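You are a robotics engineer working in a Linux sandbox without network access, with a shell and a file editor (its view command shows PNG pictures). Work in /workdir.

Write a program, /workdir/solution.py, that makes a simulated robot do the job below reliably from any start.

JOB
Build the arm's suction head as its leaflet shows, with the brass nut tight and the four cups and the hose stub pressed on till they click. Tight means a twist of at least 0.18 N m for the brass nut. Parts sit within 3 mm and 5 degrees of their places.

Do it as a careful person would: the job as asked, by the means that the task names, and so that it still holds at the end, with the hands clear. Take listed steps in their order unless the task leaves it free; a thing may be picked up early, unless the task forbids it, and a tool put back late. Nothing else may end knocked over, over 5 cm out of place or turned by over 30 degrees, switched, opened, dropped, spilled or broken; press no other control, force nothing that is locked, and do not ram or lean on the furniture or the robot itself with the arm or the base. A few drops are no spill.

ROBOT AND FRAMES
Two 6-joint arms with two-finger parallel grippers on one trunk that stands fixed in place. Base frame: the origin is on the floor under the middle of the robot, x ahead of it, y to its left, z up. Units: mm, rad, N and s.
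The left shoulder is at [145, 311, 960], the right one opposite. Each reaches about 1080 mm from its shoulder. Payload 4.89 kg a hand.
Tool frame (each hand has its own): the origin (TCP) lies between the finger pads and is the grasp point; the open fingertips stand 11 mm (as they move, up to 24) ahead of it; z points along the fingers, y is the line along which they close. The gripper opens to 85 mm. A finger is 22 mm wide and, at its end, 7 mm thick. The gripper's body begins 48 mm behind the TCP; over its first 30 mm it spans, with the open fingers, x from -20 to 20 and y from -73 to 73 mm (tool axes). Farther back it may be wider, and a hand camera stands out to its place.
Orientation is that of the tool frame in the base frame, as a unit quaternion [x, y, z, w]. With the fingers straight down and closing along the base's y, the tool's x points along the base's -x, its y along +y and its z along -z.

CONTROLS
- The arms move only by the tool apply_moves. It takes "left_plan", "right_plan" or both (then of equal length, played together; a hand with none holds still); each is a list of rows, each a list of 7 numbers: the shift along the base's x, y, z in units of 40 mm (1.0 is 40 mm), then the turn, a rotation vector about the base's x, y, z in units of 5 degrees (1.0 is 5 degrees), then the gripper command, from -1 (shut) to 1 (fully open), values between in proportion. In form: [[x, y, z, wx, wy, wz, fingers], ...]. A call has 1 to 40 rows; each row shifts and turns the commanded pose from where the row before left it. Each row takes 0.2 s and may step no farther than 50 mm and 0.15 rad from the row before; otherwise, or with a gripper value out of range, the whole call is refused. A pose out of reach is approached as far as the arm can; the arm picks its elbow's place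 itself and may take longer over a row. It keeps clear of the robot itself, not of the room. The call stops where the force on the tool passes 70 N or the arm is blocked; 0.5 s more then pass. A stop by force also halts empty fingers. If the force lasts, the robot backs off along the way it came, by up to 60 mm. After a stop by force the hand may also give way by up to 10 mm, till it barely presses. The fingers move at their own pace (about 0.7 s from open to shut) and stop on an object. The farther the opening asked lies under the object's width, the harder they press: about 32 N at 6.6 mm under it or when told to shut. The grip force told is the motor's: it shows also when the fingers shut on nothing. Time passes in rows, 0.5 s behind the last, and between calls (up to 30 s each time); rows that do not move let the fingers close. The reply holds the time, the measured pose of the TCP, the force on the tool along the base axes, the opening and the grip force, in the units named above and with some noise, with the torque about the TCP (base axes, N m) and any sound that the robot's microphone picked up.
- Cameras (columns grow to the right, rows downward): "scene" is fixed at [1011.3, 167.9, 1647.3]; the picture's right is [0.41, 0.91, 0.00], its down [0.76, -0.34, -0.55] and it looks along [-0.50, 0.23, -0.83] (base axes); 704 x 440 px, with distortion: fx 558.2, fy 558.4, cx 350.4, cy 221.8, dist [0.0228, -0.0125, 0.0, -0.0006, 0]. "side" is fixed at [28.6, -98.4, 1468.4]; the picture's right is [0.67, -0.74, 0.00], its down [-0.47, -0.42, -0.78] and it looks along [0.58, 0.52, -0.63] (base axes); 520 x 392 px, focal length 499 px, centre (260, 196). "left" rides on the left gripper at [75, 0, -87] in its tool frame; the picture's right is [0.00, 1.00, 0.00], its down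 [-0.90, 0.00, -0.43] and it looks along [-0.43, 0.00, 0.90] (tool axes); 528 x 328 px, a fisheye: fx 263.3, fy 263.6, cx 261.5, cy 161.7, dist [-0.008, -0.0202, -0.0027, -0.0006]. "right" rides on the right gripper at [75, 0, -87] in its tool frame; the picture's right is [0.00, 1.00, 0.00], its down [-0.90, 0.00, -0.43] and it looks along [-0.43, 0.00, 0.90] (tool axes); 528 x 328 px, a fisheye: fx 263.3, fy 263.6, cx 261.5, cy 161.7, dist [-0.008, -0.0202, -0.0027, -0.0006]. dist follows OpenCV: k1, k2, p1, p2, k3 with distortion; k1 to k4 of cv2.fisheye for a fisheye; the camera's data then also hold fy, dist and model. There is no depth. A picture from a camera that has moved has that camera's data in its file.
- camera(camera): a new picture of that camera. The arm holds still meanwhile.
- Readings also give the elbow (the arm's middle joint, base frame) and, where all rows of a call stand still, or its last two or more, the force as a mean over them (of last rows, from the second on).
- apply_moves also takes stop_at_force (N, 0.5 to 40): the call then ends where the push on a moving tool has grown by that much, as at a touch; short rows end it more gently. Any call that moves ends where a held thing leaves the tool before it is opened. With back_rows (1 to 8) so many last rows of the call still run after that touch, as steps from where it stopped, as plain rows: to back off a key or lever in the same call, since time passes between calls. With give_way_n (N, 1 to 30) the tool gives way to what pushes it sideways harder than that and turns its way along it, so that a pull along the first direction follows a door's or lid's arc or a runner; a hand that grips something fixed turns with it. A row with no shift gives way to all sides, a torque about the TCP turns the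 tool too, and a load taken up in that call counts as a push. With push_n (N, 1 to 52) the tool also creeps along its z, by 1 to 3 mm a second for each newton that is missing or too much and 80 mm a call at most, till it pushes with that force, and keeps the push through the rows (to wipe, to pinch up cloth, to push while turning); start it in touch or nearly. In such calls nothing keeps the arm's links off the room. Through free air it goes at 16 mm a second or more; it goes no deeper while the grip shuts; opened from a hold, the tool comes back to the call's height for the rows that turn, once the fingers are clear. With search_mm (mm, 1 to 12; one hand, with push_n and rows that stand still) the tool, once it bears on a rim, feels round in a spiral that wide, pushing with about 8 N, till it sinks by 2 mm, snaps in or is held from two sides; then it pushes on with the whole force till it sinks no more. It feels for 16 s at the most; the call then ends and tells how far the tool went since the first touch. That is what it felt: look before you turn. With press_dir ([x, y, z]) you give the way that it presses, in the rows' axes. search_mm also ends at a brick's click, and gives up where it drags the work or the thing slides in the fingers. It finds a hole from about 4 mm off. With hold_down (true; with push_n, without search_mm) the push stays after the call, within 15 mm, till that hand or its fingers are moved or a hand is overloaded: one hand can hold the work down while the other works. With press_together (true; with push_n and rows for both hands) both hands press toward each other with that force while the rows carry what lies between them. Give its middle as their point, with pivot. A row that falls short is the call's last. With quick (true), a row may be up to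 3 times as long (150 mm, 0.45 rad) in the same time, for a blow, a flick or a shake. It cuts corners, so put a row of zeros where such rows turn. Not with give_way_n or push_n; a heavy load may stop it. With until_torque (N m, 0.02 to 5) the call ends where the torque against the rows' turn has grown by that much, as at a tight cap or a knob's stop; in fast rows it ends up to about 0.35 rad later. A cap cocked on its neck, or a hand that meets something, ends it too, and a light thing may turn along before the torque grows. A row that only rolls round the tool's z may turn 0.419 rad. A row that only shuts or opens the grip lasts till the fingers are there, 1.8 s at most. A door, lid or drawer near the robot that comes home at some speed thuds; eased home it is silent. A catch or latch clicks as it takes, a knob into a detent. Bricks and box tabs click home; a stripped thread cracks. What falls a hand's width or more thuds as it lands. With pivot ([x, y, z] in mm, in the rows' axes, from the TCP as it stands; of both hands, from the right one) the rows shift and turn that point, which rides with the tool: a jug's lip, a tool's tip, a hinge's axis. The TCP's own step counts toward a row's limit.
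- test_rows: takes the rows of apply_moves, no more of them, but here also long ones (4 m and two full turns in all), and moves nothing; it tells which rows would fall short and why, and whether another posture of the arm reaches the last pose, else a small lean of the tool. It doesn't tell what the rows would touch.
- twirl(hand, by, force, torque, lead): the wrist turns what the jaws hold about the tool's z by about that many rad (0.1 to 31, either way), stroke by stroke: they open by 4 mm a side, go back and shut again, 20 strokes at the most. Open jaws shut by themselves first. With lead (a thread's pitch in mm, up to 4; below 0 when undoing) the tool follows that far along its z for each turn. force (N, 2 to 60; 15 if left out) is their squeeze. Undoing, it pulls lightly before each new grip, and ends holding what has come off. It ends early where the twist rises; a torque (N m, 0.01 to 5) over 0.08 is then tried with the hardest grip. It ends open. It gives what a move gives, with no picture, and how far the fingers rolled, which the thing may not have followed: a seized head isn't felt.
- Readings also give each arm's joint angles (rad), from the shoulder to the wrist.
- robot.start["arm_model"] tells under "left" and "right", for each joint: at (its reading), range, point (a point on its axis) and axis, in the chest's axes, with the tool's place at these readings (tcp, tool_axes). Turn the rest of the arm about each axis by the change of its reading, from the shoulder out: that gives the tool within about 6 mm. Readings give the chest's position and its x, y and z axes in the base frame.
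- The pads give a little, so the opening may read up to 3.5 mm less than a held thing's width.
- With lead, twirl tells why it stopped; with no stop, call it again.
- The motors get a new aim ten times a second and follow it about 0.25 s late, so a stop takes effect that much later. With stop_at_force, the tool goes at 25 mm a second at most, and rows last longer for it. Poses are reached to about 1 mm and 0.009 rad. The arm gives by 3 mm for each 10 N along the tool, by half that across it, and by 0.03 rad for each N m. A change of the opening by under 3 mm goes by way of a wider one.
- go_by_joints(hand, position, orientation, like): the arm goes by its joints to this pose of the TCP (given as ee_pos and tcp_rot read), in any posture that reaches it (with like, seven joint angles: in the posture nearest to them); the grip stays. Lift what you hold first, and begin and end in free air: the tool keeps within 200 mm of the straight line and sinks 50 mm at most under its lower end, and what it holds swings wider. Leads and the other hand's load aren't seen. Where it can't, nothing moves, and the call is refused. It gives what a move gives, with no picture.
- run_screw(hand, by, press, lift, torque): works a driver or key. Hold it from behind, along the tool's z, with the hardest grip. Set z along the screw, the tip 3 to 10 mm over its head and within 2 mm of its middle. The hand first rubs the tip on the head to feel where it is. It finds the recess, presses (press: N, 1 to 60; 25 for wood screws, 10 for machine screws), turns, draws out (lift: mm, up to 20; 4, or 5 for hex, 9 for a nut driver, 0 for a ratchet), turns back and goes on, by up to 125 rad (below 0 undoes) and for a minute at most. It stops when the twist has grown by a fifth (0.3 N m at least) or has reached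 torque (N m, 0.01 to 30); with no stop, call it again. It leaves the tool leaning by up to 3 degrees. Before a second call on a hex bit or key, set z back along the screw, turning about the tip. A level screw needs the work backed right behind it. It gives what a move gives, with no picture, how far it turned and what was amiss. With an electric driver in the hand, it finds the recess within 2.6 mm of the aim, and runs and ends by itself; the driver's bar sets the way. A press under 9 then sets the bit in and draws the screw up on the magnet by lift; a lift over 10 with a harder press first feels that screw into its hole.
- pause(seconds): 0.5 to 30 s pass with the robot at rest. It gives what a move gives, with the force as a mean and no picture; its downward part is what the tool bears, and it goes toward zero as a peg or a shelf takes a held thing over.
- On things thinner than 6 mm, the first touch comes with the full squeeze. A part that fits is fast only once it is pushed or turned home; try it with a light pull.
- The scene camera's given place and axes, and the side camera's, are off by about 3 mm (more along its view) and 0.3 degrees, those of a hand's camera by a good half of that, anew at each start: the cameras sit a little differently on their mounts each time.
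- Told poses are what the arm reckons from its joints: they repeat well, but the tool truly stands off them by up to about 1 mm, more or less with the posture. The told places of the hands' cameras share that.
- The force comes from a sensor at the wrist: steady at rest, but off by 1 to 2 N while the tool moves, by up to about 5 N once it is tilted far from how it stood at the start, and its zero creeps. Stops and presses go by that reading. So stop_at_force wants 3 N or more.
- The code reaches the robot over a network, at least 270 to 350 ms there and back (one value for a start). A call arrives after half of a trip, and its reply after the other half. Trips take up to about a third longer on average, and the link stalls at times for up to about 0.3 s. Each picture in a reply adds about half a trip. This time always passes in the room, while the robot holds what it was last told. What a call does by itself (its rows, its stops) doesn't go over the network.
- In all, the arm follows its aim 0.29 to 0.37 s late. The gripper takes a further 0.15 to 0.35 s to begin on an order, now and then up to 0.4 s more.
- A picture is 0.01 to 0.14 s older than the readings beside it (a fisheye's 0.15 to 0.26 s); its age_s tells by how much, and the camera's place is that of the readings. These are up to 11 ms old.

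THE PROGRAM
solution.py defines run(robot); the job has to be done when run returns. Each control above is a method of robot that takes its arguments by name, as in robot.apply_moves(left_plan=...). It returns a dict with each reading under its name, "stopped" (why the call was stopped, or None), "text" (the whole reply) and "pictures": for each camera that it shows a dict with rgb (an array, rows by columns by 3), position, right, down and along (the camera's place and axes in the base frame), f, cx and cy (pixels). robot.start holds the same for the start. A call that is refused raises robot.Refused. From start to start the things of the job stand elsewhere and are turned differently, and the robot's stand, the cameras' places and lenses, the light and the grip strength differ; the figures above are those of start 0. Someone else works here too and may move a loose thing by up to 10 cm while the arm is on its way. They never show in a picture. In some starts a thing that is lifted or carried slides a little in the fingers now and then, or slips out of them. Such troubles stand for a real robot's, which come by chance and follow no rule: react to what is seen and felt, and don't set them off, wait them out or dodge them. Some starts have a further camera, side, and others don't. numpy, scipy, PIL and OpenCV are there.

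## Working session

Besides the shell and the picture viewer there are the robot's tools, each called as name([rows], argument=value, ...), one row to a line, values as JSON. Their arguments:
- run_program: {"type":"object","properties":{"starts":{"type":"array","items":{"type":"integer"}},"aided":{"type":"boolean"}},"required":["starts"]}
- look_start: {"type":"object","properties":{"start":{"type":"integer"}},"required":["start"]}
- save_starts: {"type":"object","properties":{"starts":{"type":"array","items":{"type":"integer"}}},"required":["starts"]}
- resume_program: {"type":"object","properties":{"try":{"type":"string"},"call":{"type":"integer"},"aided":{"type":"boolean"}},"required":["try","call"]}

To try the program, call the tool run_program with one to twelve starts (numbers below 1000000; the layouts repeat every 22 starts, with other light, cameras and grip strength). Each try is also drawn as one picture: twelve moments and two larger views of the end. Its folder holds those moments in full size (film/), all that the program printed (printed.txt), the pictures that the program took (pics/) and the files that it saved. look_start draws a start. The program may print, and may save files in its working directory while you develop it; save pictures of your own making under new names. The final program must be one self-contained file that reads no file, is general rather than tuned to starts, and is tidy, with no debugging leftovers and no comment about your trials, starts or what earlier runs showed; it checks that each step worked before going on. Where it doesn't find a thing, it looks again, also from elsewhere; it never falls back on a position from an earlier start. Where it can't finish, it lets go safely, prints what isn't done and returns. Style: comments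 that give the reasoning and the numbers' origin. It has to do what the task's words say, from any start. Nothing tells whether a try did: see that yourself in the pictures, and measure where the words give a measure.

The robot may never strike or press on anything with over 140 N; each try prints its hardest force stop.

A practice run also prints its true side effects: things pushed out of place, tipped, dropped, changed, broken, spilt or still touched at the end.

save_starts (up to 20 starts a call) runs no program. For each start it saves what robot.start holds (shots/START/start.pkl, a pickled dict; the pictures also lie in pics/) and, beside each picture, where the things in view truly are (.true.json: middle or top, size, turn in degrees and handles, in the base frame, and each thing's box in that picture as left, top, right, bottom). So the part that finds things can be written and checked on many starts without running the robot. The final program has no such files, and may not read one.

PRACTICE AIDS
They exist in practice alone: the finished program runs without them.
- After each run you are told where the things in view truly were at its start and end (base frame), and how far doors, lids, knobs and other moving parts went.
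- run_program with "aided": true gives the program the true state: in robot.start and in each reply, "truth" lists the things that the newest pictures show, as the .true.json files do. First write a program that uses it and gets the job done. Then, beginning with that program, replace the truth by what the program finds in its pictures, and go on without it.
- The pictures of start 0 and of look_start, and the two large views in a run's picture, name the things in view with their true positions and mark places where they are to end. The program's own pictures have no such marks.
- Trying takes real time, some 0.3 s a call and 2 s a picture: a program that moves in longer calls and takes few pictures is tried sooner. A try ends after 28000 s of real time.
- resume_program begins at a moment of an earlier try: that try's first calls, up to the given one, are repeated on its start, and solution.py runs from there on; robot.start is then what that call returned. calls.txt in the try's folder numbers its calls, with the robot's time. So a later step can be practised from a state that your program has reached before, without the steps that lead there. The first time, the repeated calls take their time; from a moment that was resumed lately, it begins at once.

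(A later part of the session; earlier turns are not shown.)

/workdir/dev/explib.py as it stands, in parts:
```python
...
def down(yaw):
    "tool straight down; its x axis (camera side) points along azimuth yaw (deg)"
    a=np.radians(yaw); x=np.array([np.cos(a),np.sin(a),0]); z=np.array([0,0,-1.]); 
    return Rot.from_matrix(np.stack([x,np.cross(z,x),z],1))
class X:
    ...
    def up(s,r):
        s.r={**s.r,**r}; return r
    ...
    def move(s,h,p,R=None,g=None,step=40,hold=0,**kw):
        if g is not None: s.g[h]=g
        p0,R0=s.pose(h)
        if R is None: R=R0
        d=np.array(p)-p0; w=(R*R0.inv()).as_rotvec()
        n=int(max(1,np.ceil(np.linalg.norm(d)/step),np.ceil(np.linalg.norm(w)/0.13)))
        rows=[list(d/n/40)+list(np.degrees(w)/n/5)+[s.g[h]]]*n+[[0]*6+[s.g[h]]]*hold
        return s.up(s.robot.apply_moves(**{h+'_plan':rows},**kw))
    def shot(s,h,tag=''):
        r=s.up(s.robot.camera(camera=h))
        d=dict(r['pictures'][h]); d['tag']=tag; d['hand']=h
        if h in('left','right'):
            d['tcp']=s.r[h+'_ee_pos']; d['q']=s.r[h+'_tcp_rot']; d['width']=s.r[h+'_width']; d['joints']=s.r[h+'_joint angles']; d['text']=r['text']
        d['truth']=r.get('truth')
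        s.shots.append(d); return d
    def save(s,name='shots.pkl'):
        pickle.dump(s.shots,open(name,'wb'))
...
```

View /workdir/dev/a.png

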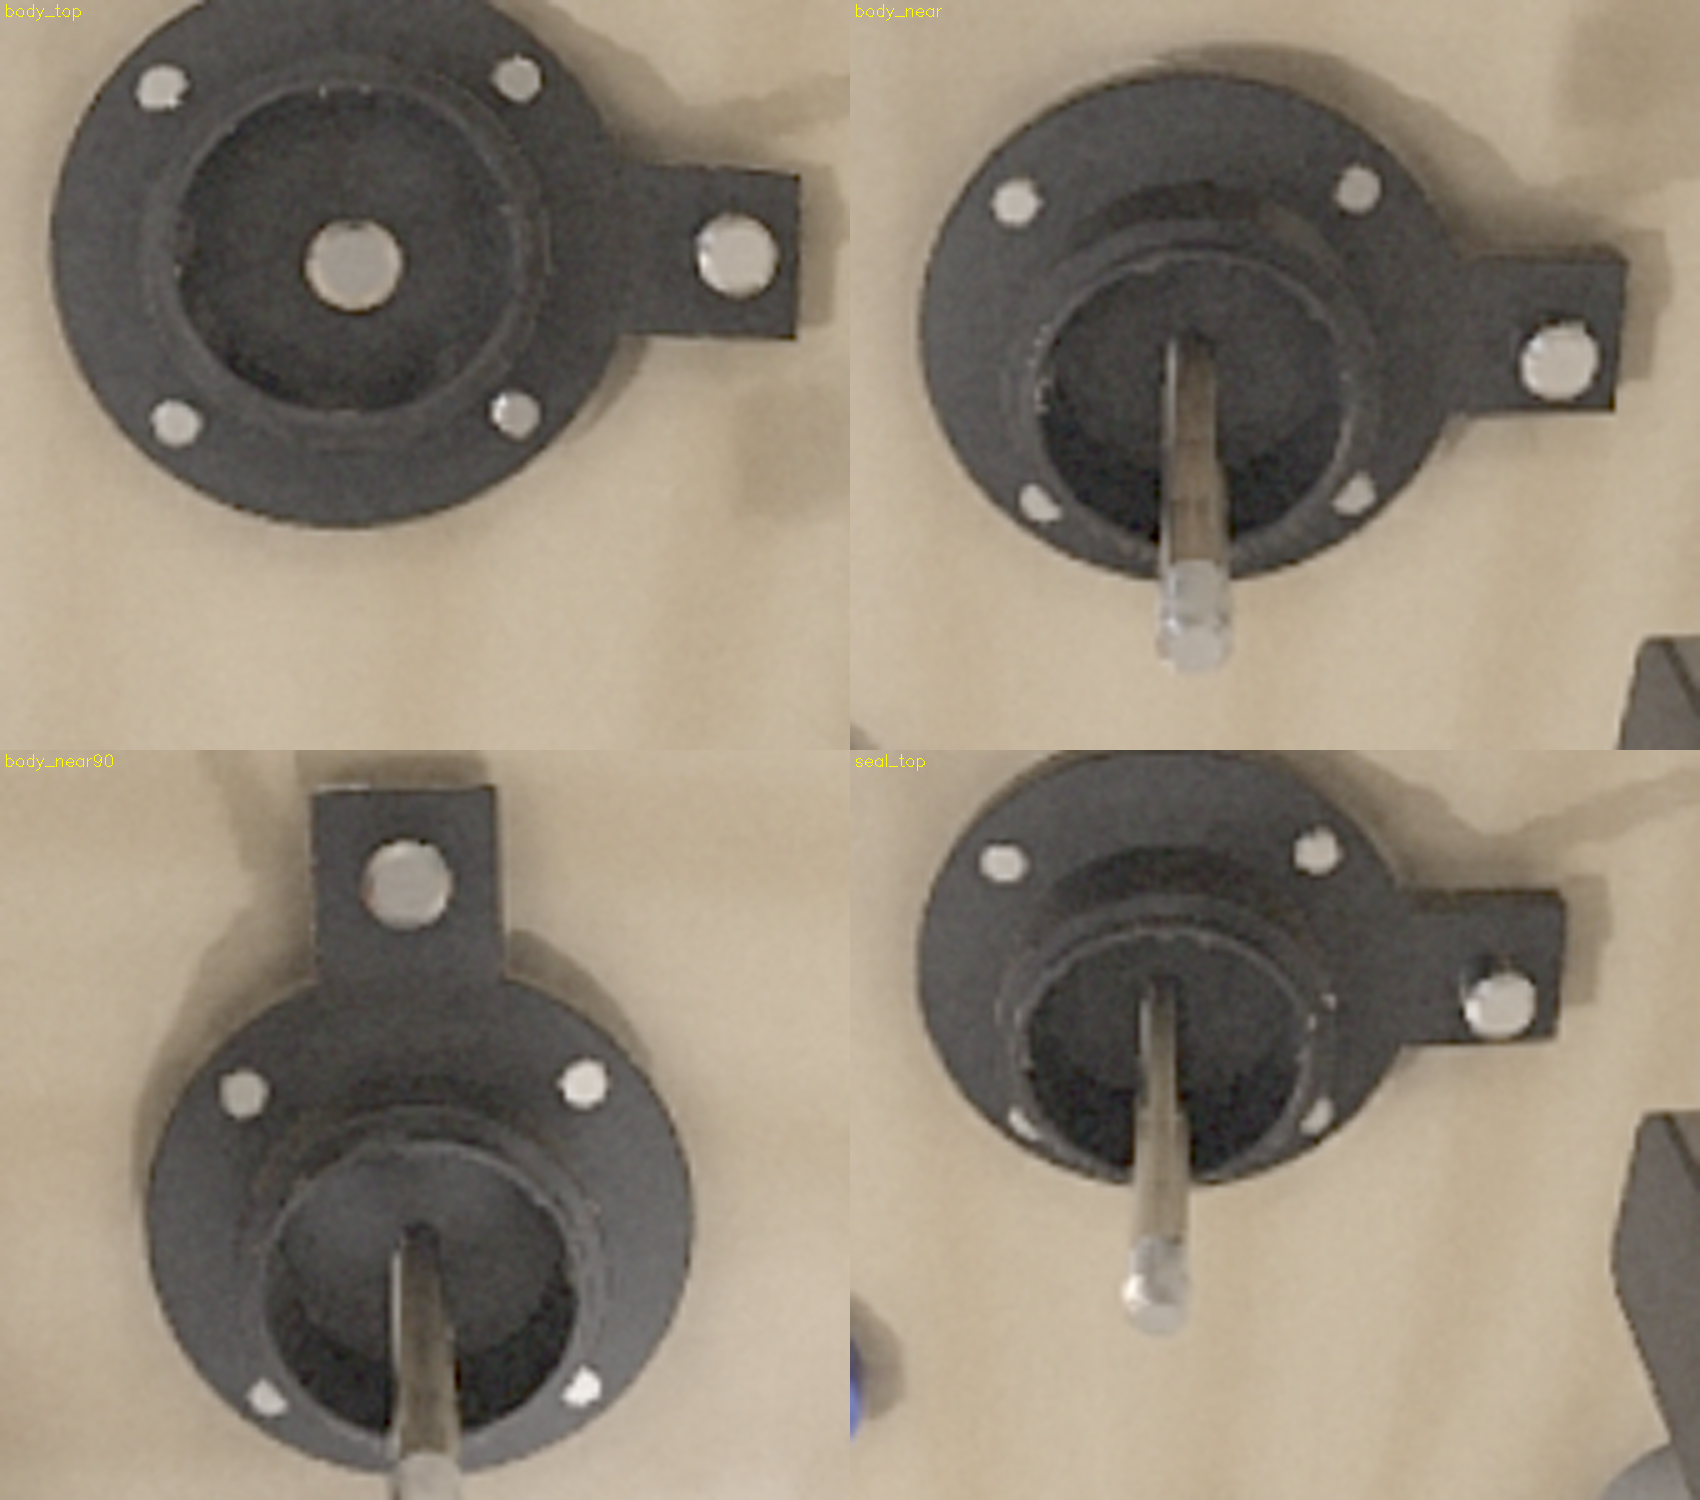

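```bash
cd /workdir; cat > dev/geo.py <<'E'
import numpy as np, cv2, pickle
from scipy.spatial.transform import Rotation as Rot
from scipy.optimize import least_squares
from scipy.ndimage import map_coordinates, gaussian_filter
def cam(d,fix=np.zeros(6)):
    R=np.stack([d['right'],d['down'],d['along']],1).astype(float)
    u,_,vt=np.linalg.svd(R); R=u@vt
    return np.array(d['position'])+R@fix[:3], R@Rot.from_rotvec(fix[3:]).as_matrix()
def proj(d,P,fix=np.zeros(6)):
    c,R=cam(d,fix); X=(np.asarray(P,float)-c)@R
    r=np.hypot(X[...,0],X[...,1])+1e-12; t=np.arctan2(r,X[...,2]); k=d['dist']
    td=t*(1+k[0]*t**2+k[1]*t**4+k[2]*t**6+k[3]*t**8)
    return np.stack([d['f']*td*X[...,0]/r+d['cx'],d['fy']*td*X[...,1]/r+d['cy']],-1)
def circ(c,r,z,n=60):
    a=np.linspace(0,2*np.pi,n,endpoint=False); return np.stack([c[0]+r*np.cos(a),c[1]+r*np.sin(a),a*0+z],1)
def draw(d,Ps,fix=np.zeros(6),box=None,sc=5,gamma=0.6,cols=None):
    im=(255*(d['rgb'][:,:,::-1]/255.)**gamma).astype(np.uint8)
    U=[proj(d,P,fix) for P in Ps]
    if box is None:
        A=np.vstack(U); m=(A.min(0)+A.max(0))/2; box=(int(m[0]-75),int(m[1]-75),150,150)
    M=np.array([[sc,0,-box[0]*sc],[0,sc,-box[1]*sc]],float)
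    out=cv2.warpAffine(im,M,(box[2]*sc,box[3]*sc),flags=cv2.INTER_CUBIC)
    for i,u in enumerate(U):
        col=[(0,255,0),(0,0,255),(255,255,0),(255,0,255),(0,255,255),(255,0,0)][i%6]
        for p in u: cv2.circle(out,(int(round((p[0]-box[0])*sc)),int(round((p[1]-box[1])*sc))),1,col,-1)
    return out
def tile(ims,cols,out):
    ims=list(ims)
    while len(ims)%cols: ims.append(ims[0]*0)
    cv2.imwrite(out,np.vstack([np.hstack(ims[i:i+cols]) for i in range(0,len(ims),cols)]))
E
python3 - <<'E'
import sys; sys.path.insert(0,'dev')
from geo import *
S=pickle.load(open('runs/006_start0/shots.pkl','rb'))
c=np.array([522.5,446.5]); a=np.radians(92); 
def loc(r,t,z,c=c,a=a): return np.array([c[0]+r*np.cos(a+t),c[1]+r*np.sin(a+t),z])
def blob(d,uv,rad):
    g=d['rgb'].astype(float).mean(2)
    for it in range(4):
        yy,xx=np.mgrid[int(uv[1])-rad:int(uv[1])+rad+2,int(uv[0])-rad:int(uv[0])+rad+2]
        if yy.min()<0 or yy.max()>=328: return None
        w=g[yy,xx]; m=np.hypot(xx-uv[0],yy-uv[1])<rad; hi=np.percentile(w[m],85); lo=np.percentile(w[m],10)
        w=np.clip((w-lo)/(hi-lo)*2-0.5,0,1)*m; uv=np.array([(w*xx).sum(),(w*yy).sum()])/w.sum()
    return uv
obs=[]
for i in [0,1,2,3,4,5,21]:
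    d=S[i]; cp=np.array(d['position'])
    for k in range(5):
        P=loc(37,np.pi/4+k*np.pi/2,752) if k<4 else loc(60,0,760)
        v=cp[:2]-c; v/=np.linalg.norm(v)+1e-9
        if i!=0 and (P[:2]-c)@v/np.linalg.norm(P[:2]-c)<-0.3: continue
        u=blob(d,proj(d,P),8 if k<4 else 12)
        if u is not None: obs.append((i,k,u))
def res(p):
    out=[]
    for i,k,u in obs:
        P=loc(p[3],np.pi/4+k*np.pi/2,p[4],p[:2],p[2]) if k<4 else loc(p[5],0,p[6],p[:2],p[2])
        out+=list(proj(S[i],P,p[7:13])-u)
    return np.r_[np.array(out)/0.2,p[7:10]/1.7,p[10:13]/0.003]
r=least_squares(res,np.r_[c,a,37,752,60,760,np.zeros(6)],loss='soft_l1'); print(r.x.round(4),np.degrees(r.x[2])); print((r.fun[:-6]*0.2).round(2))
np.save('dev/fix0.npy',r.x)
p=r.x; c=p[:2]; a=p[2]; fix=p[7:]
def lug(z): 
    q=np.r_[[[x,13] for x in range(44,73,2)],[[x,-13] for x in range(44,73,2)],[[72,y] for y in range(-13,14,2)]]
    return np.c_[c+q@np.array([[np.cos(a),np.sin(a)],[-np.sin(a),np.cos(a)]]),np.full(len(q),z)]
Ps=[circ(c,45,740),circ(c,45,750),circ(c,28,770),circ(c,22,774),circ(c,4,834,12),lug(750),circ(loc(p[5],0,0,c,a),6,p[6],12)]
tile([draw(S[i],Ps,fix) for i in (0,1,3,21)],2,'dev/a.png')
E
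```

```text
[ 5.248042e+02  4.464641e+02  1.602000e+00  3.717670e+01  7.511134e+02
  5.807930e+01  7.607492e+02 -4.879000e-01 -1.423300e+00 -5.216000e-01
  3.700000e-03 -6.000000e-04  3.200000e-03] 91.78725186267849
[-1.05 -0.17  1.68  2.3  -0.55  0.01  0.08  0.06  0.25 -0.08 -0.22  0.24
  0.02 -0.19  0.47 -0.4   0.09  0.08 -0.05 -0.17  0.48  0.02  0.26  0.74
 -0.16 -0.16  0.05 -0.48 -0.43  0.37 -0.14 -0.04  0.02  0.08 -0.17 -0.2
  0.3   0.24  0.03 -0.13 -0.07  0.44  0.01  0.15 -0.23 -4.7 ]
```

View /workdir/dev/a.png

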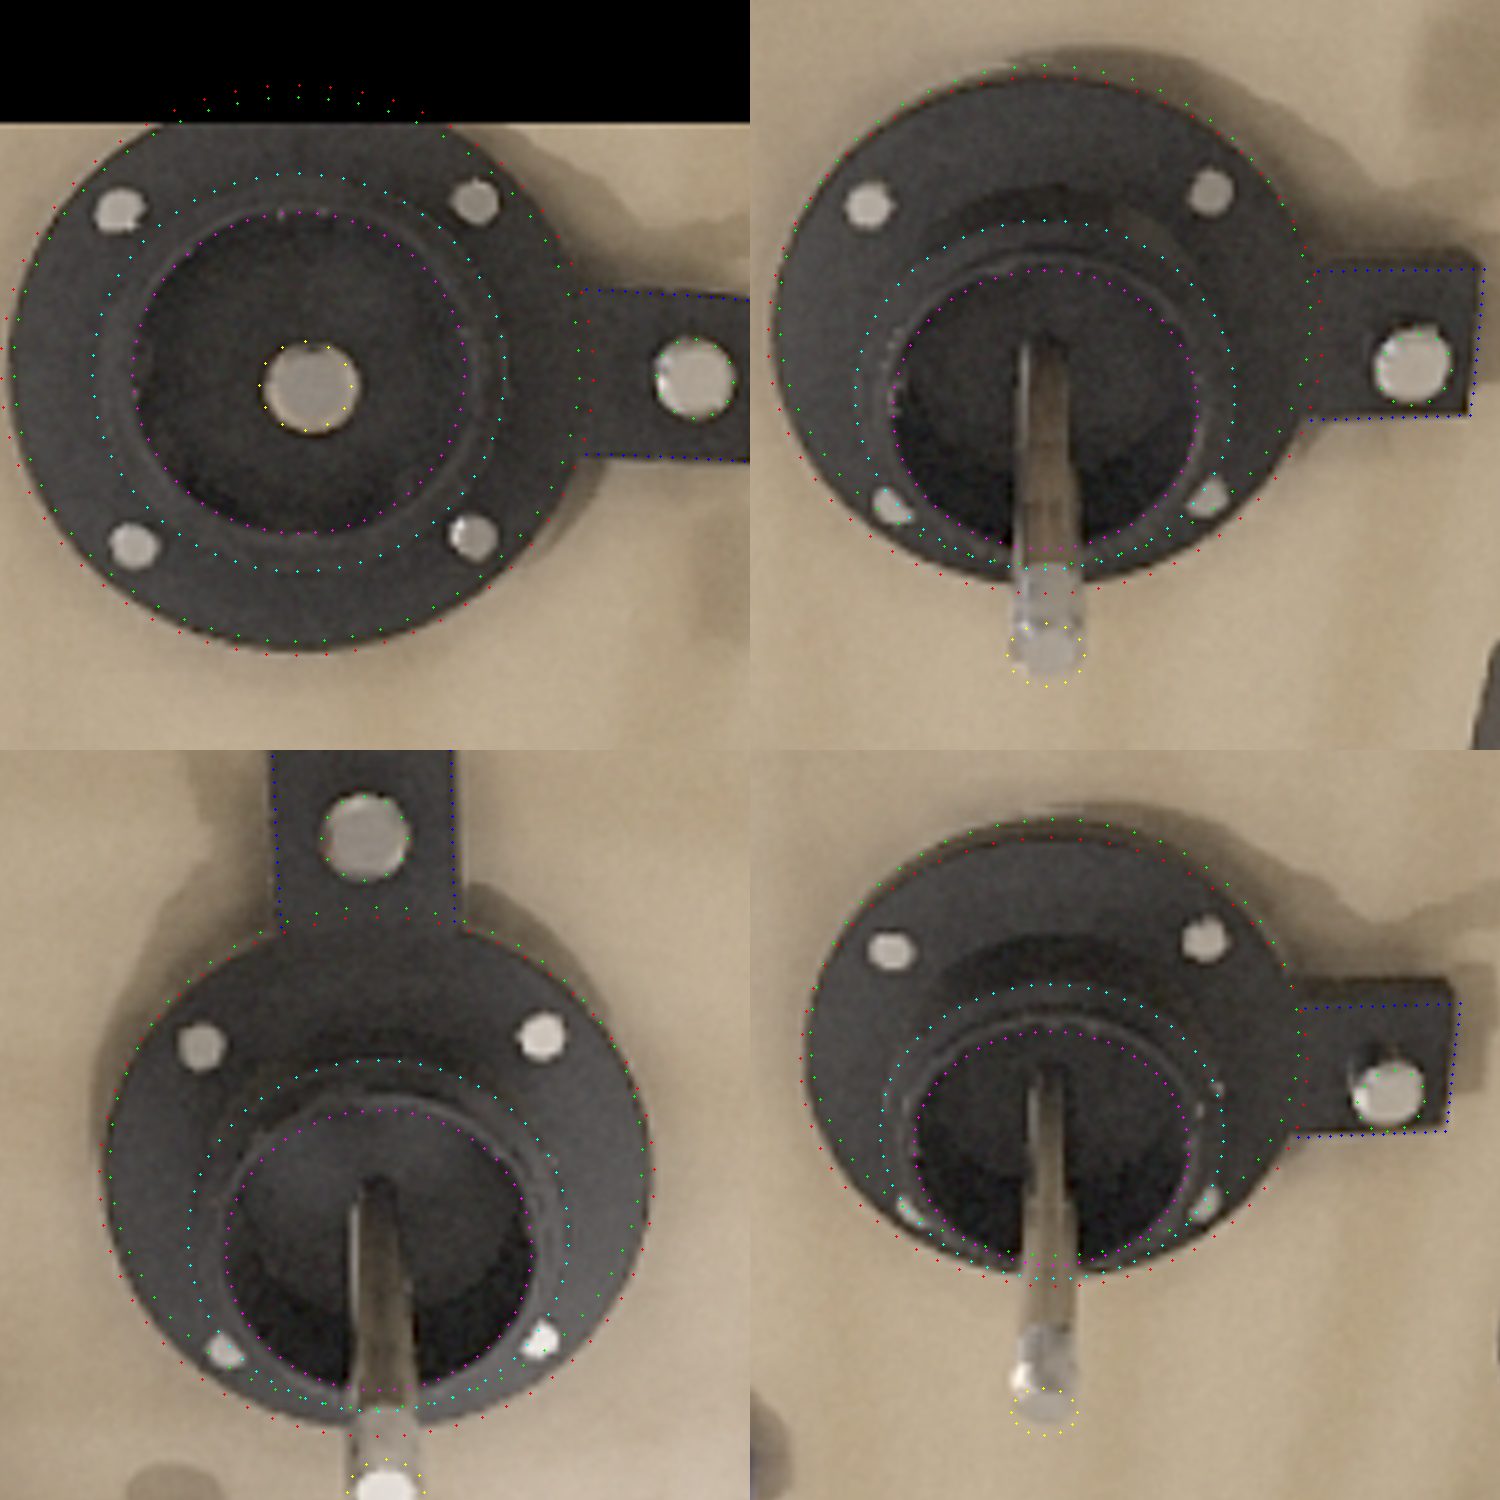

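```bash
cd /workdir; cat > dev/meas.py <<'E'
import sys; sys.path.insert(0,'/workdir/dev')
from geo import *
S=pickle.load(open('/workdir/runs/006_start0/shots.pkl','rb'))
def edge(d,U,N,rng):
    im=d.setdefault('f32',d['rgb'].astype(np.float32))
    s=np.arange(-rng-1,rng+1.01,0.25); T=np.c_[-N[:,1],N[:,0]]
    prof=0
    for t in (-1,0,1):
        Q=(U[:,None]+s[None,:,None]*N[:,None]+t*T[:,None]).astype(np.float32)
        prof=prof+cv2.remap(im,Q[...,0],Q[...,1],cv2.INTER_CUBIC)/3
    g=np.linalg.norm(prof[:,8:]-prof[:,:-8],axis=2); s=s[4:-4]
    k=np.argmax(g*np.exp(-0.5*(s/rng)**2),1)
    off=np.zeros(len(U)); st=np.zeros(len(U))
    for i,j in enumerate(k):
        a,b=max(0,j-6),min(len(s),j+7); j=a+np.argmax(g[i,a:b]); a,b=max(0,j-6),min(len(s),j+7)
        w=np.clip(g[i,a:b]-0.6*g[i,j],0,None); off[i]=(w*s[a:b]).sum()/(w.sum()+1e-9); st[i]=g[i,j]
    ok=(U[:,0]>5)&(U[:,0]<522)&(U[:,1]>5)&(U[:,1]<322)&(st>12)
    return off,ok
# name: centre, views, rims (r,z,mode)
parts=dict(
 body=((522.5,446.5),[0,1,2,3,4,5,21],[(44.3,750,'awaybody'),(44.3,740,'facebody')]),
 imp=((703,461),[6,7,8],[(7.5,768,'all'),(4.3,768,'all'),(21,740.5,'face')]),
 fil=((791,464),[9,10,11],[(20,764,'all'),(4.8,764,'all'),(20,740,'face')]),
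 nut=((787,375),[12,13,14],[(14,754,'all'),(4,754,'all'),(14,740,'face')]),
 light=((629,352),[15,16,17],[(25,750,'all'),(12.4,750,'all'),(25,740,'face')]),
 cup=((495,351),[18,19,20],[(10.5,769,'all'),(2.7,766,'all'),(8.5,740,'face')]),
 seal=((413,452),[21,22,23],[(29,748,'all'),(24.6,748,'all'),(29,740,'face')]),
 cross=((316,596),[24,25,26],[(12,760,'all'),(4.3,760,'all')]),
 cover=((685,586),[27,28,29],[(28,768,'all'),(4.3,768,'all'),(28,740,'face')]),
 stub=((796,663),[30,31,32],[(10,789,'all'),(6.8,789,'all'),(13,740,'face')]),
)
names=list(parts)
x0=[np.zeros(6)]; idx={}; n=6
for k in names:
    c,v,r=parts[k]; idx[k]=n; x0.append(np.r_[c,np.ravel([q[:2] for q in r])]); n+=len(x0[-1])
x0=np.concatenate(x0); x=x0.copy(); x[:6]=np.load('/workdir/dev/fix0.npy')[7:]
for k in names: x[idx[k]]+=1.5
for rng in (4,3,2,2,2):
    obs=[]
    for k in names:
        c,vs,rims=parts[k]; i=idx[k]
        for v in vs:
            for j,(r,z,mode) in enumerate(rims):
                a=np.linspace(0,2*np.pi,int(min(80,r*5)),endpoint=False); n_=np.c_[np.cos(a),np.sin(a),a*0]
                P=np.r_[x[i:i+2],x[i+3+2*j]]+x[i+2+2*j]*n_
                v_=cam(S[v])[0]-P; f=(n_*v_).sum(1)/np.linalg.norm(v_,axis=1)
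                m=f>0.15 if mode.startswith('face') else f<-0.02 if mode.startswith('away') else f>-9
                if 'body' in mode: m&=(np.abs(a-1.6)>0.5)&((f>-0.45)|(v==0))
                if m.sum()<3: continue
                n_=n_[m];P=P[m]
                U=proj(S[v],P,x[:6]); T=proj(S[v],P+0.1*np.c_[-n_[:,1],n_[:,0],n_[:,2]],x[:6])-U; N=np.c_[T[:,1],-T[:,0]]; N/=np.linalg.norm(N,axis=1)[:,None]
                off,ok=edge(S[v],U,N,rng)
                obs.append((k,v,j,n_[ok],(U+off[:,None]*N)[ok],N[ok]))
    def res(x,split=False):
        o=[]
        for k,v,j,n_,U,N in obs:
            i=idx[k]; P=np.r_[x[i:i+2],x[i+3+2*j]]+x[i+2+2*j]*n_
            o.append(((proj(S[v],P,x[:6])-U)*N).sum(1))
        if split: return o
        return np.r_[np.concatenate(o)/0.3,x[:3]/1.7,x[3:6]/0.003,[(x[idx[k]+3+2*j]-q[1])/0.3 for k in names for j,q in enumerate(parts[k][2])]]
    x=least_squares(res,x,loss='cauchy',x_scale='jac',max_nfev=15).x
print(x[:6].round(4))
for k in names: i=idx[k]; print(k,(x[i:i+2]-parts[k][0]).round(2),x[i+2:i+2+2*len(parts[k][2])].round(2))
for (k,v,j,*_),o in zip(obs,res(x,True)): print(k,v,j,len(o),np.median(o).round(2),np.median(abs(o)).round(2),end=' | ')
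np.save('/workdir/dev/fix1.npy',x)
ims=[]
for k in names[1:]:
    i=idx[k]; ims.append(draw(S[parts[k][1][1]],[circ(x[i:i+2],x[i+2+2*j],x[i+3+2*j],30) for j in range(len(parts[k][2]))],x[:6],sc=4))
tile(ims,3,'/workdir/dev/a.png')
E
time python3 dev/meas.py
```

```text
[-4.8790e-01 -1.4233e+00 -5.2160e-01  3.7000e-03 -6.0000e-04  3.2000e-03]
body [1.5 0. ] [ 44.3 750.   44.3 740. ]
imp [1.5 0. ] [  7.5 768.    4.3 768.   21.  740.5]
fil [1.5 0. ] [ 20.  764.    4.8 764.   20.  740. ]
nut [1.5 0. ] [ 14. 754.   4. 754.  14. 740.]
light [1.5 0. ] [ 25.  750.   12.4 750.   25.  740. ]
cup [1.5 0. ] [ 10.5 769.    2.7 766.    8.5 740. ]
seal [1.5 0. ] [ 29.  748.   24.6 748.   29.  740. ]
cross [1.5 0. ] [ 12.  760.    4.3 760. ]
cover [1.5 0. ] [ 28.  768.    4.3 768.   28.  740. ]
stub [1.5 0. ] [ 10.  789.    6.8 789.   13.  740. ]
body 0 0 51 0.63 0.77 | body 1 0 26 0.22 0.22 | body 2 0 33 -0.02 0.32 | body 3 0 38 0.19 0.99 | body 4 0 29 0.49 0.5 | body 5 0 38 -0.1 0.86 | body 21 0 16 0.01 0.15 | body 21 1 20 0.3 0.36 | imp 6 0 37 0.69 0.99 | imp 6 1 21 -1.01 1.55 | imp 7 0 37 0.69 0.9 | imp 7 1 21 -0.62 0.87 | imp 7 2 24 -0.85 0.85 | imp 8 0 37 1.01 1.09 | imp 8 1 21 -0.97 1.4 | imp 8 2 25 -1.51 1.51 | fil 9 0 80 -0.67 1.04 | fil 9 1 24 -1.37 1.45 | fil 10 0 80 -0.03 0.54 | fil 10 1 24 -1.02 1.2 | fil 10 2 25 -1.42 1.42 | fil 11 0 78 0.15 0.53 | fil 11 1 24 -1.02 1.16 | fil 11 2 27 -1.67 1.67 | nut 12 0 70 0.45 1.37 | nut 12 1 20 -0.22 1.05 | nut 13 0 70 0.41 1.04 | nut 13 1 20 0.36 1.12 | nut 13 2 24 -1.37 1.42 | nut 14 0 70 0.43 1.02 | nut 14 1 20 0.5 0.83 | nut 14 2 25 -1.47 1.48 | light 15 0 70 0.14 1.18 | light 15 1 62 -0.64 0.96 | light 16 0 80 -0.09 1.03 | light 16 1 62 -1.02 1.54 | light 16 2 22 -1.5 1.58 | light 17 0 72 0.46 1.59 | light 17 1 62 -0.54 1.85 | light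 17 2 23 -1.83 1.83 | cup 18 0 52 0.82 1.64 | cup 18 1 13 -0.49 1.82 | cup 19 0 52 0.93 1.18 | cup 19 1 13 -0.05 0.34 | cup 19 2 15 -0.11 0.3 | cup 20 0 52 1.06 1.11 | cup 20 1 13 0.05 0.34 | cup 20 2 15 -0.29 0.33 | seal 21 0 80 0.2 0.66 | seal 21 1 80 0.39 0.61 | seal 22 0 80 0.02 0.45 | seal 22 1 80 0.18 0.31 | seal 22 2 19 -0.8 0.81 | seal 23 0 80 -0.03 0.51 | seal 23 1 80 0.4 1.03 | seal 23 2 16 -0.63 0.63 | cross 24 0 59 -0.23 1.17 | cross 24 1 21 -1.05 1.24 | cross 25 0 58 -0.14 0.44 | cross 25 1 21 -0.27 0.33 | cross 26 0 59 -0.48 0.65 | cross 26 1 21 -0.59 0.68 | cover 27 0 63 -0.68 0.71 | cover 27 1 21 -0.63 1.03 | cover 28 0 80 -0.39 0.76 | cover 28 1 21 -0.47 0.57 | cover 28 2 18 -0.42 0.5 | cover 29 0 78 -0.12 1.01 | cover 29 1 21 -0.26 0.85 | cover 29 2 18 0.0 0.85 | stub 30 0 50 -0.06 1.5 | stub 30 1 34 0.19 1.46 | stub 31 0 48 0.1 0.94 | stub 31 1 34 0.29 0.86 | stub 31 2 21 -0.75 0.75 | stub 32 0 49 0.45 0.95 | stub 32 1 34 0.37 1.01 | stub 32 2 20 -1.05 1.05 | 
real	0m2.878s
user	0m3.483s
sys	0m0.192s
```

```bash
cd /workdir; python3 - <<'E'
s=open('dev/meas.py').read()
s=s.replace("    x=least_squares(res,x,loss='cauchy',x_scale='jac',max_nfev=15).x\n","""    for it in range(4):
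        r0=res(x); J=np.stack([(res(x+np.eye(len(x))[i]*1e-5)-r0)/1e-5 for i in range(len(x))],1)
        w=1/(1+(r0/(rng*0.8))**2); w[sum(len(o[3]) for o in obs):]=1
        x=x-np.linalg.solve((J.T*w)@J+1e-6*np.eye(len(x)),(J.T*w)@r0)
""")
open('dev/meas.py','w').write(s)
E
time python3 dev/meas.py
```

```text
[-9.1820e-01 -1.5204e+00 -9.9370e-01  2.0000e-03  1.2000e-03  2.0000e-04]
body [2.3  0.04] [ 44.84 749.03  45.08 739.87]
imp [ 2.33 -0.08] [  7.92 767.97   4.1  768.45  19.4  739.97]
fil [ 2.24 -0.49] [ 19.82 764.25   4.19 763.53  19.78 740.45]
nut [2.3  0.03] [ 14.08 754.34   4.23 754.38  13.77 740.34]
light [ 2.39 -0.26] [ 24.82 750.95  12.23 751.39  24.88 740.81]
cup [2.73 0.19] [ 11.   768.94   2.79 765.04   9.33 740.02]
seal [2.14 0.17] [ 29.17 747.81  25.03 746.84  29.21 739.85]
cross [2.12 0.4 ] [ 11.86 759.29   4.12 759.57]
cover [1.45 0.39] [ 27.88 767.78   4.09 768.18  27.81 740.12]
stub [1.91 0.52] [ 10.05 789.27   7.05 789.34  12.71 740.02]
body 0 0 51 0.01 0.08 | body 1 0 24 0.02 0.15 | body 2 0 33 0.15 0.22 | body 3 0 37 0.13 0.14 | body 4 0 29 -0.04 0.08 | body 5 0 37 -0.11 0.11 | body 21 0 16 -0.16 0.16 | body 21 1 20 0.03 0.19 | imp 6 0 37 0.16 0.17 | imp 6 1 21 -0.06 0.21 | imp 7 0 37 -0.31 0.57 | imp 7 1 21 -0.01 0.2 | imp 7 2 25 0.13 0.61 | imp 8 0 37 -0.09 0.26 | imp 8 1 21 0.1 0.18 | imp 8 2 27 -0.04 0.31 | fil 9 0 80 0.01 0.48 | fil 9 1 24 -0.41 0.44 | fil 10 0 80 -0.15 0.27 | fil 10 1 24 0.13 0.27 | fil 10 2 25 0.07 0.16 | fil 11 0 77 0.11 0.3 | fil 11 1 24 0.09 0.2 | fil 11 2 27 -0.13 0.2 | nut 12 0 70 0.04 0.16 | nut 12 1 20 -0.61 0.61 | nut 13 0 70 -0.05 0.25 | nut 13 1 20 0.12 0.16 | nut 13 2 22 -0.15 0.37 | nut 14 0 70 -0.02 0.11 | nut 14 1 20 0.12 0.13 | nut 14 2 25 0.04 0.17 | light 15 0 73 0.01 0.12 | light 15 1 62 -0.76 0.76 | light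 16 0 80 -0.12 0.28 | light 16 1 62 0.1 0.23 | light 16 2 23 0.3 0.3 | light 17 0 80 0.14 0.26 | light 17 1 62 0.3 0.39 | light 17 2 23 -0.24 0.24 | cup 18 0 52 0.04 0.32 | cup 18 1 13 0.22 0.24 | cup 19 0 52 -0.05 0.32 | cup 19 1 13 -0.11 0.4 | cup 19 2 15 0.03 0.2 | cup 20 0 52 0.01 0.09 | cup 20 1 13 0.01 0.08 | cup 20 2 15 -0.02 0.05 | seal 21 0 80 0.02 0.16 | seal 21 1 80 0.19 0.27 | seal 22 0 80 0.03 0.21 | seal 22 1 80 -0.01 0.29 | seal 22 2 18 -0.17 0.24 | seal 23 0 80 -0.07 0.25 | seal 23 1 80 -0.08 0.18 | seal 23 2 16 0.09 0.11 | cross 24 0 60 0.14 0.29 | cross 24 1 21 -0.05 0.1 | cross 25 0 58 0.12 0.32 | cross 25 1 21 0.09 0.21 | cross 26 0 59 -0.13 0.26 | cross 26 1 21 0.03 0.09 | cover 27 0 63 -0.21 0.44 | cover 27 1 21 -0.0 0.13 | cover 28 0 79 0.04 0.38 | cover 28 1 21 -0.06 0.08 | cover 28 2 17 -0.03 0.17 | cover 29 0 78 0.23 0.42 | cover 29 1 21 0.01 0.24 | cover 29 2 19 0.11 0.31 | stub 30 0 50 -0.03 0.08 | stub 30 1 34 0.03 0.09 | stub 31 0 50 0.0 0.17 | stub 31 1 34 -0.07 0.1 | stub 31 2 20 0.02 0.05 | stub 32 0 47 0.13 0.16 | stub 32 1 34 0.03 0.08 | stub 32 2 20 0.03 0.11 | 
real	0m7.302s
user	0m9.306s
sys	0m0.136s
```

View /workdir/dev/a.png

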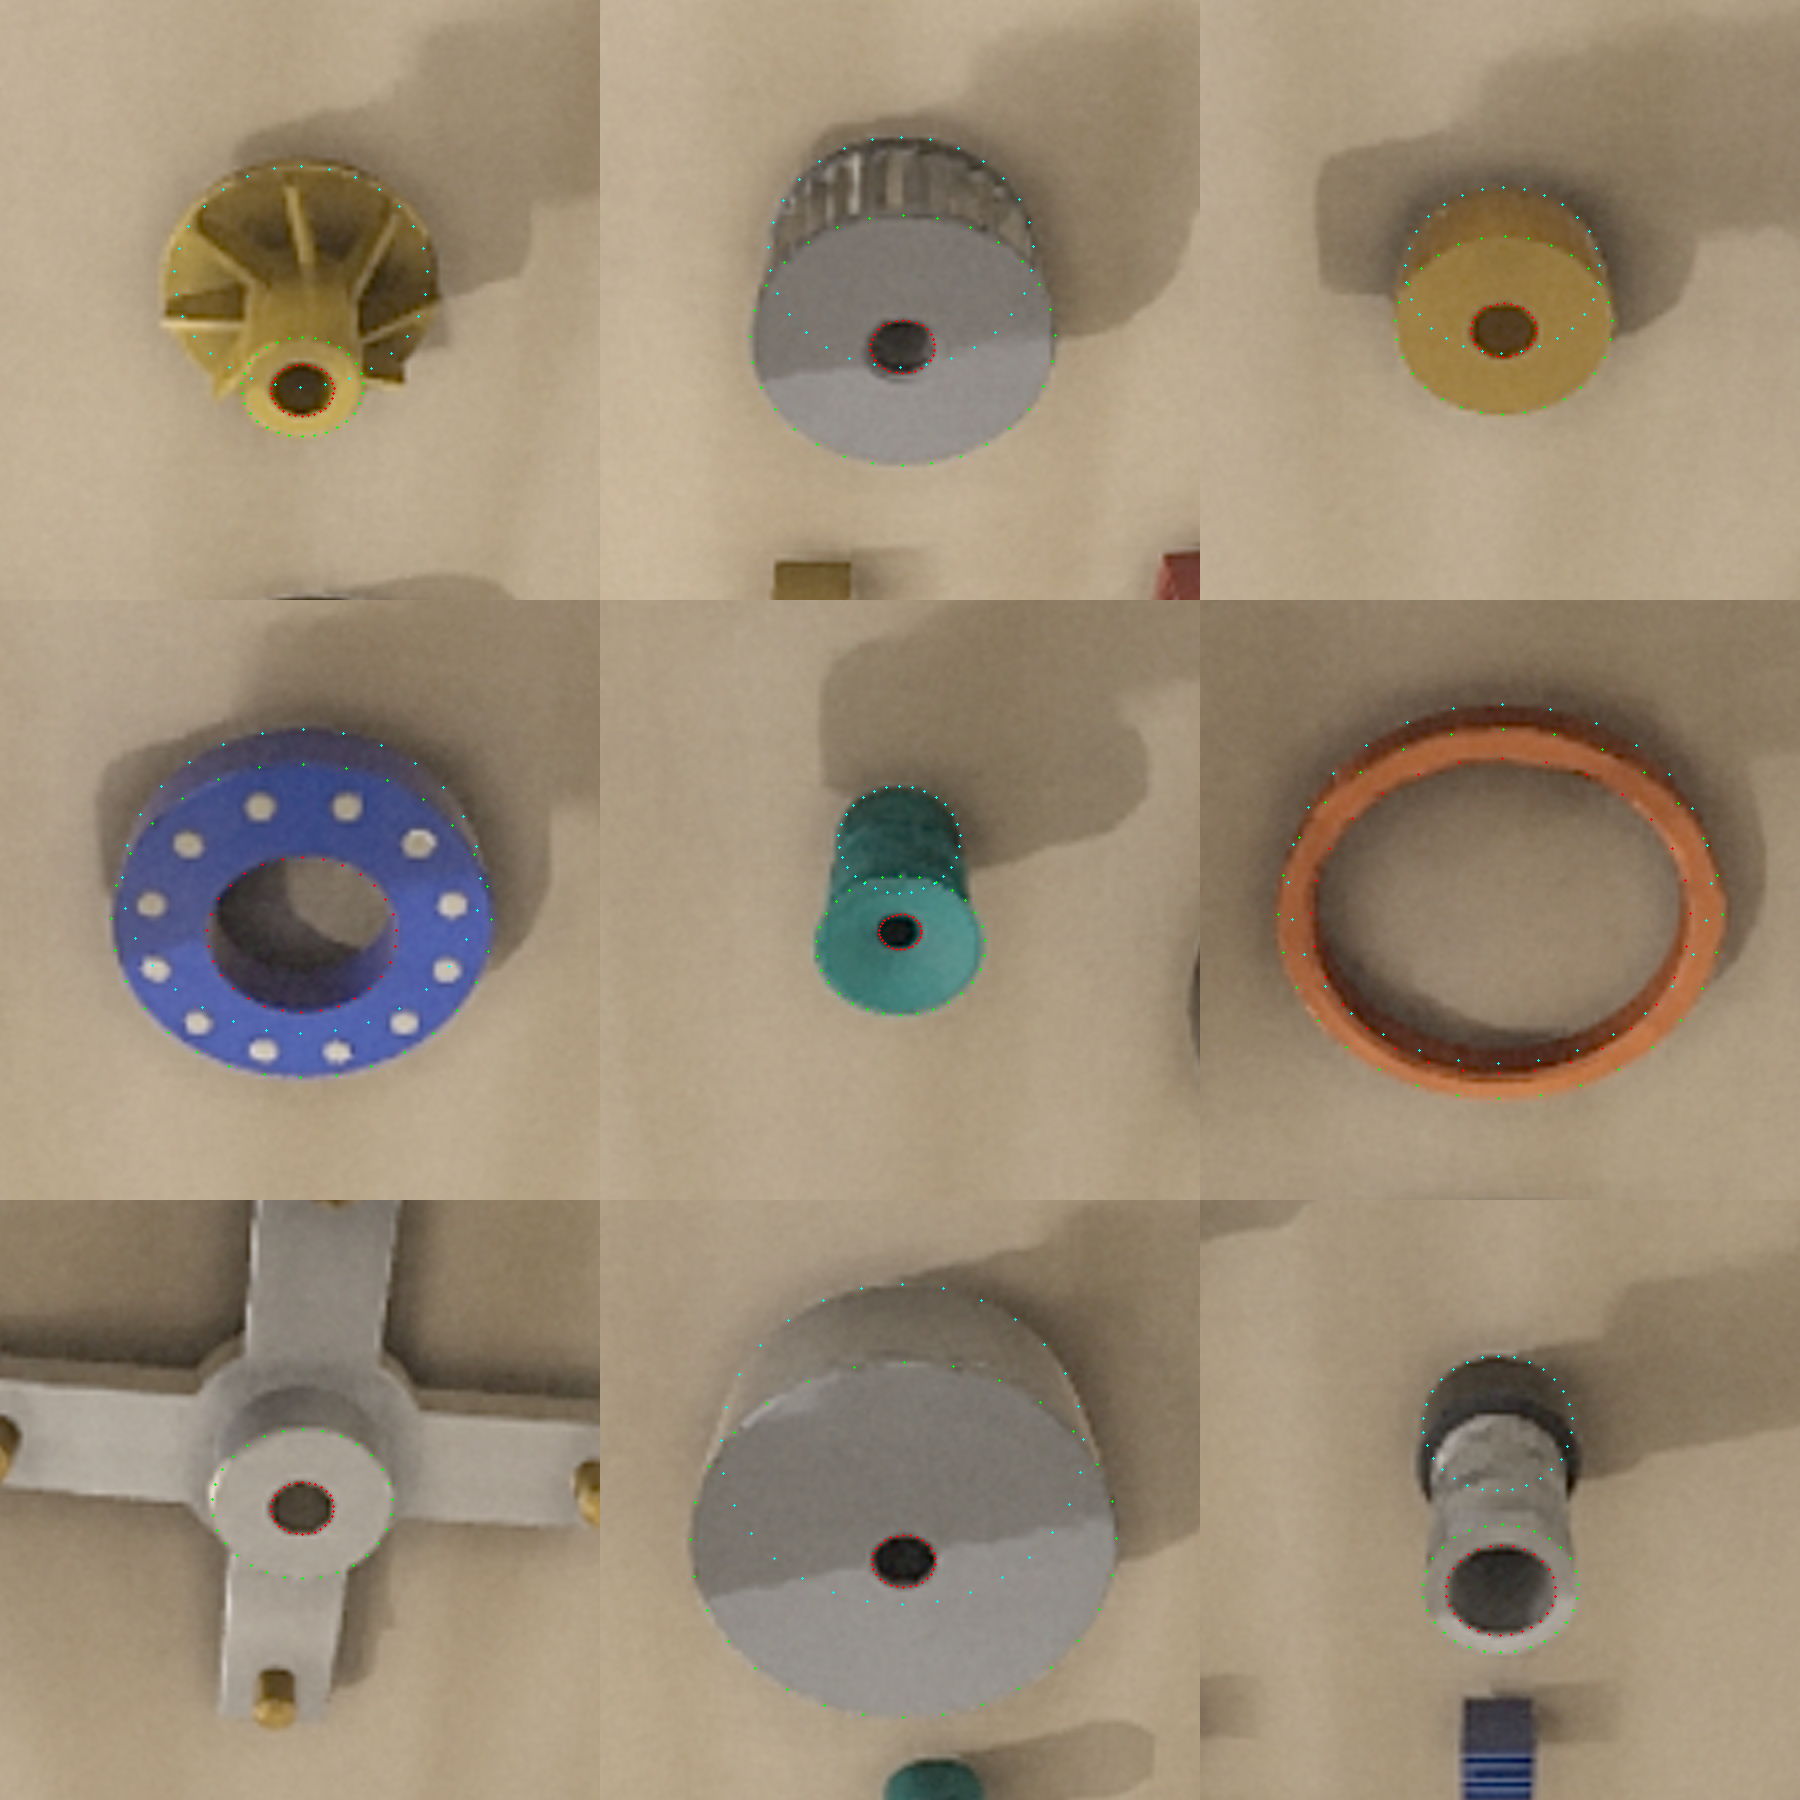

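```bash
cd /workdir; cat dev/explib.py > solution.py; cat >> solution.py <<'E'
def run(robot):
    x=X(robot); h='left'
    def show(t):
        r=x.r; print(t,r['t'],r[h+'_ee_pos'],r[h+'_tcp_rot'],r[h+'_contact_force'],r[h+'_width'],r[h+'_finger_force'],r['stopped'])
    def rows(rs,**kw): return x.up(robot.apply_moves(left_plan=rs,**kw))
    x.move(h,[440,580,900],down(180)); show('mv')
    x.move(h,[440,580,790],down(180)); show('mv')
    for i in range(3): rows([[0]*6+[1]]*2); show('zero')
    for i in range(4): rows([[0.1/40,0,0,0,0,0,1]]); show('+0.1x')
    for i in range(4): rows([[0.5/40,0,0,0,0,0,1]]); show('+0.5x')
    for i in range(4): rows([[-0.5/40,0,0,0,0,0,1]]); show('-0.5x')
    for i in range(4): rows([[0,0.5/40,0,0,0,0,1]]); show('+0.5y')
    for i in range(4): x.move(h,[440,580,790],down(180)); show('goal')
    for i in range(4): x.move(h,[440,580,790],down(180),hold=3); show('goal hold')
    for w in (85,70,59,50,40,28,20,8,0):
        g=w/42.5-1
        x.move(h,[440,580,772],down(180),g=g,hold=6); show('w %d'%w)
        x.move(h,[440,580,745],down(180),step=1.5,stop_at_force=4); show('  touch')
        if w==85: print(x.r['text'])
    x.move(h,[440,580,880],down(180),g=0); 
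    x.move(h,[524.8,446.5,880],down(180),g=-0.4)
    x.move(h,[524.8,446.5,805],down(180)); show('at shaft')
    rows([[0]*6+[-1]]*6); x.g[h]=-1; show('closed'); print(x.r['text'])
    x.up(robot.pause(seconds=1)); show('pause')
    x.move(h,[524.8,446.5,850],down(180)); show('lifted')
    x.up(robot.pause(seconds=1)); show('pause'); x.shot(h,'held')
    x.move(h,[440,570,850],down(150)); show('moved'); x.shot(h,'held')
    x.move(h,[440,570,812],down(150)); 
    x.move(h,[440,570,795],down(150),step=1,stop_at_force=4); show('down')
    rows([[0]*6+[0]]*4); x.g[h]=0
    x.move(h,[440,570,880],down(150)); x.shot(h,'after')
    x.save()
E
```

```text
(no output)
```

run_program(starts=[0], aided=true)

```text
start 0: the program ran to its end; ended at 111 s after 62 calls; force stops 0; side effects: none; picture: runs/007_start0/film.png
truly, at the start (base frame, mm): head body middle [522.0, 460.0, 787.0], turned 92.0 degrees; impeller middle [703.0, 461.0, 754.0], turned 33.0 degrees; pleated filter middle [791.0, 464.0, 752.0], turned -141.0 degrees; seal ring middle [413.0, 452.0, 744.0], turned 1.0 degrees; filter cover middle [685.0, 586.0, 754.0], turned 51.0 degrees; nozzle cross middle [316.0, 596.0, 750.0], turned -95.0 degrees; light ring middle [629.0, 352.0, 745.0], turned 165.0 degrees; brass nut middle [787.0, 375.0, 747.0], turned 80.0 degrees; suction cup middle [495.0, 351.0, 754.0], turned 9.0 degrees; suction cup middle [324.0, 381.0, 754.0], turned -80.0 degrees; suction cup middle [758.0, 593.0, 754.0], turned -58.0 degrees; suction cup middle [576.0, 577.0, 754.0], turned -73.0 degrees; hose stub middle [796.0, 663.0, 764.0], turned -29.0 degrees
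truly, at the end (base frame, mm): head body middle [445.0, 583.0, 787.0], turned 62.0 degrees; impeller middle [703.0, 461.0, 754.0], turned 33.0 degrees; pleated filter middle [791.0, 464.0, 752.0], turned -141.0 degrees; seal ring middle [413.0, 452.0, 744.0], turned 1.0 degrees; filter cover middle [685.0, 586.0, 754.0], turned 51.0 degrees; nozzle cross middle [316.0, 596.0, 750.0], turned -95.0 degrees; light ring middle [629.0, 352.0, 745.0], turned 165.0 degrees; brass nut middle [787.0, 375.0, 747.0], turned 80.0 degrees; suction cup middle [495.0, 351.0, 754.0], turned 9.0 degrees; suction cup middle [324.0, 381.0, 754.0], turned -80.0 degrees; suction cup middle [758.0, 593.0, 754.0], turned -58.0 degrees; suction cup middle [576.0, 577.0, 754.0], turned -73.0 degrees; hose stub middle [796.0, 663.0, 764.0], turned -29.0 degrees; suction head leaflet middle [541.0, 841.0, 873.0], turned 0.0 degrees; purple heat sink middle [862.0, 592.0, 748.0], turned 0.0 degrees; red heat sink middle [862.0, 520.0, 748.0], turned 0.0 degrees
, 0.0] [-0.1, 0.0, 1.0] 20.4 0.1 stopped in row 8 (left hand): the force on the tool changed by as much as was asked; the commanded pose now lies on the row's line, as far along as the tool got
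w 8 79.6 [439.7, 580.2, 771.9] [0.002, 1.0, -0.001, 0.0] [0.4, -0.2, -0.2] 8.8 0.0 None
  touch 81.8 [440.1, 580.1, 764.9] [0.002, 1.0, -0.001, 0.0] [-0.2, -0.5, 1.0] 8.8 0.1 stopped in row 7 (left hand): the force on the tool changed by as much as was asked; the commanded pose now lies on the row's line, as far along as the tool got
w 0 84.3 [439.8, 580.0, 772.1] [0.002, 1.0, -0.001, 0.0] [-0.1, 0.0, 0.1] 0.0 25.9 None
  touch 86.7 [439.8, 580.0, 764.6] [0.002, 1.0, -0.001, 0.0] [0.3, -0.4, 0.8] 0.0 25.8 stopped in row 8 (left hand): the force on the tool changed by as much as was asked; the commanded pose now lies on the row's line, as far along as the tool got
at shaft 91.5 [525.3, 446.7, 805.2] [-0.002, 1.0, -0.001, 0.001] [0.1, 0.2, 0.5] 25.9 0.0 None
closed 94.1 [525.2, 446.6, 805.3] [-0.002, 1.0, 0.0, 0.002] [0.1, 0.7, 1.1] 7.6 31.6 None
t: 94.1
left_ee_pos: [525.2, 446.6, 805.3]
left_tcp_rot: [-0.002, 1.0, 0.0, 0.002]
left_contact_force: [0.1, 0.7, 1.1]
left_mean force: [0.22, 0.66, 0.88]
left_ft_torque: [0.02, -0.03, 0.01]
left_width: 7.6
left_finger_force: 31.6
left_joint angles: [-0.349, 0.286, 0.0, 2.243, 2.532, 1.571, -0.346]
left_elbow: [174.9, 455.0, 1367.9]
right_ee_pos: [560.1, 20.3, 1032.3]
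right_tcp_rot: [0.0, 1.0, 0.0, 0.0]
right_contact_force: [-0.3, -0.1, -0.5]
right_mean force: [-0.21, -0.19, -0.36]
right_ft_torque: [0.01, -0.06, 0.03]
right_width: 85.2
right_finger_force: 0.1
right_joint angles: [0.52, 0.407, 0.0, 1.36, 1.766, 1.571, 0.518]
right_elbow: [201.9, -331.0, 1350.2]
left joints allow a turn about the tool's z of: [2.618, -3.316]
chest position: [0.0, 0.0, 959.8]
chest axes: [[1.0, 0.0, 0.0], [0.0, 1.0, 0.0], [0.0, 0.0, 1.0]]
pause 96.0 [525.2, 446.6, 805.3] [-0.002, 1.0, 0.0, 0.002] [0.5, 0.6, 1.2] 7.6 32.1 None
lifted 97.4 [524.1, 446.4, 849.9] [-0.002, 1.0, -0.001, 0.002] [0.4, -0.2, -3.7] 7.6 31.8 None
pause 99.3 [524.2, 446.3, 849.8] [-0.002, 1.0, -0.001, 0.002] [0.2, 0.1, -3.5] 7.6 31.9 None
moved 101.8 [440.3, 569.7, 849.6] [0.26, 0.966, 0.001, -0.004] [0.6, -0.6, -3.6] 7.6 31.6 None
down 106.6 [440.4, 570.7, 805.3] [0.26, 0.966, 0.0, 0.0] [0.4, -0.1, -2.2] 7.6 31.5 stopped in row 10 (left hand): the force on the tool changed by as much as was asked; the commanded pose now lies on the row's line, as far along as the tool got
```

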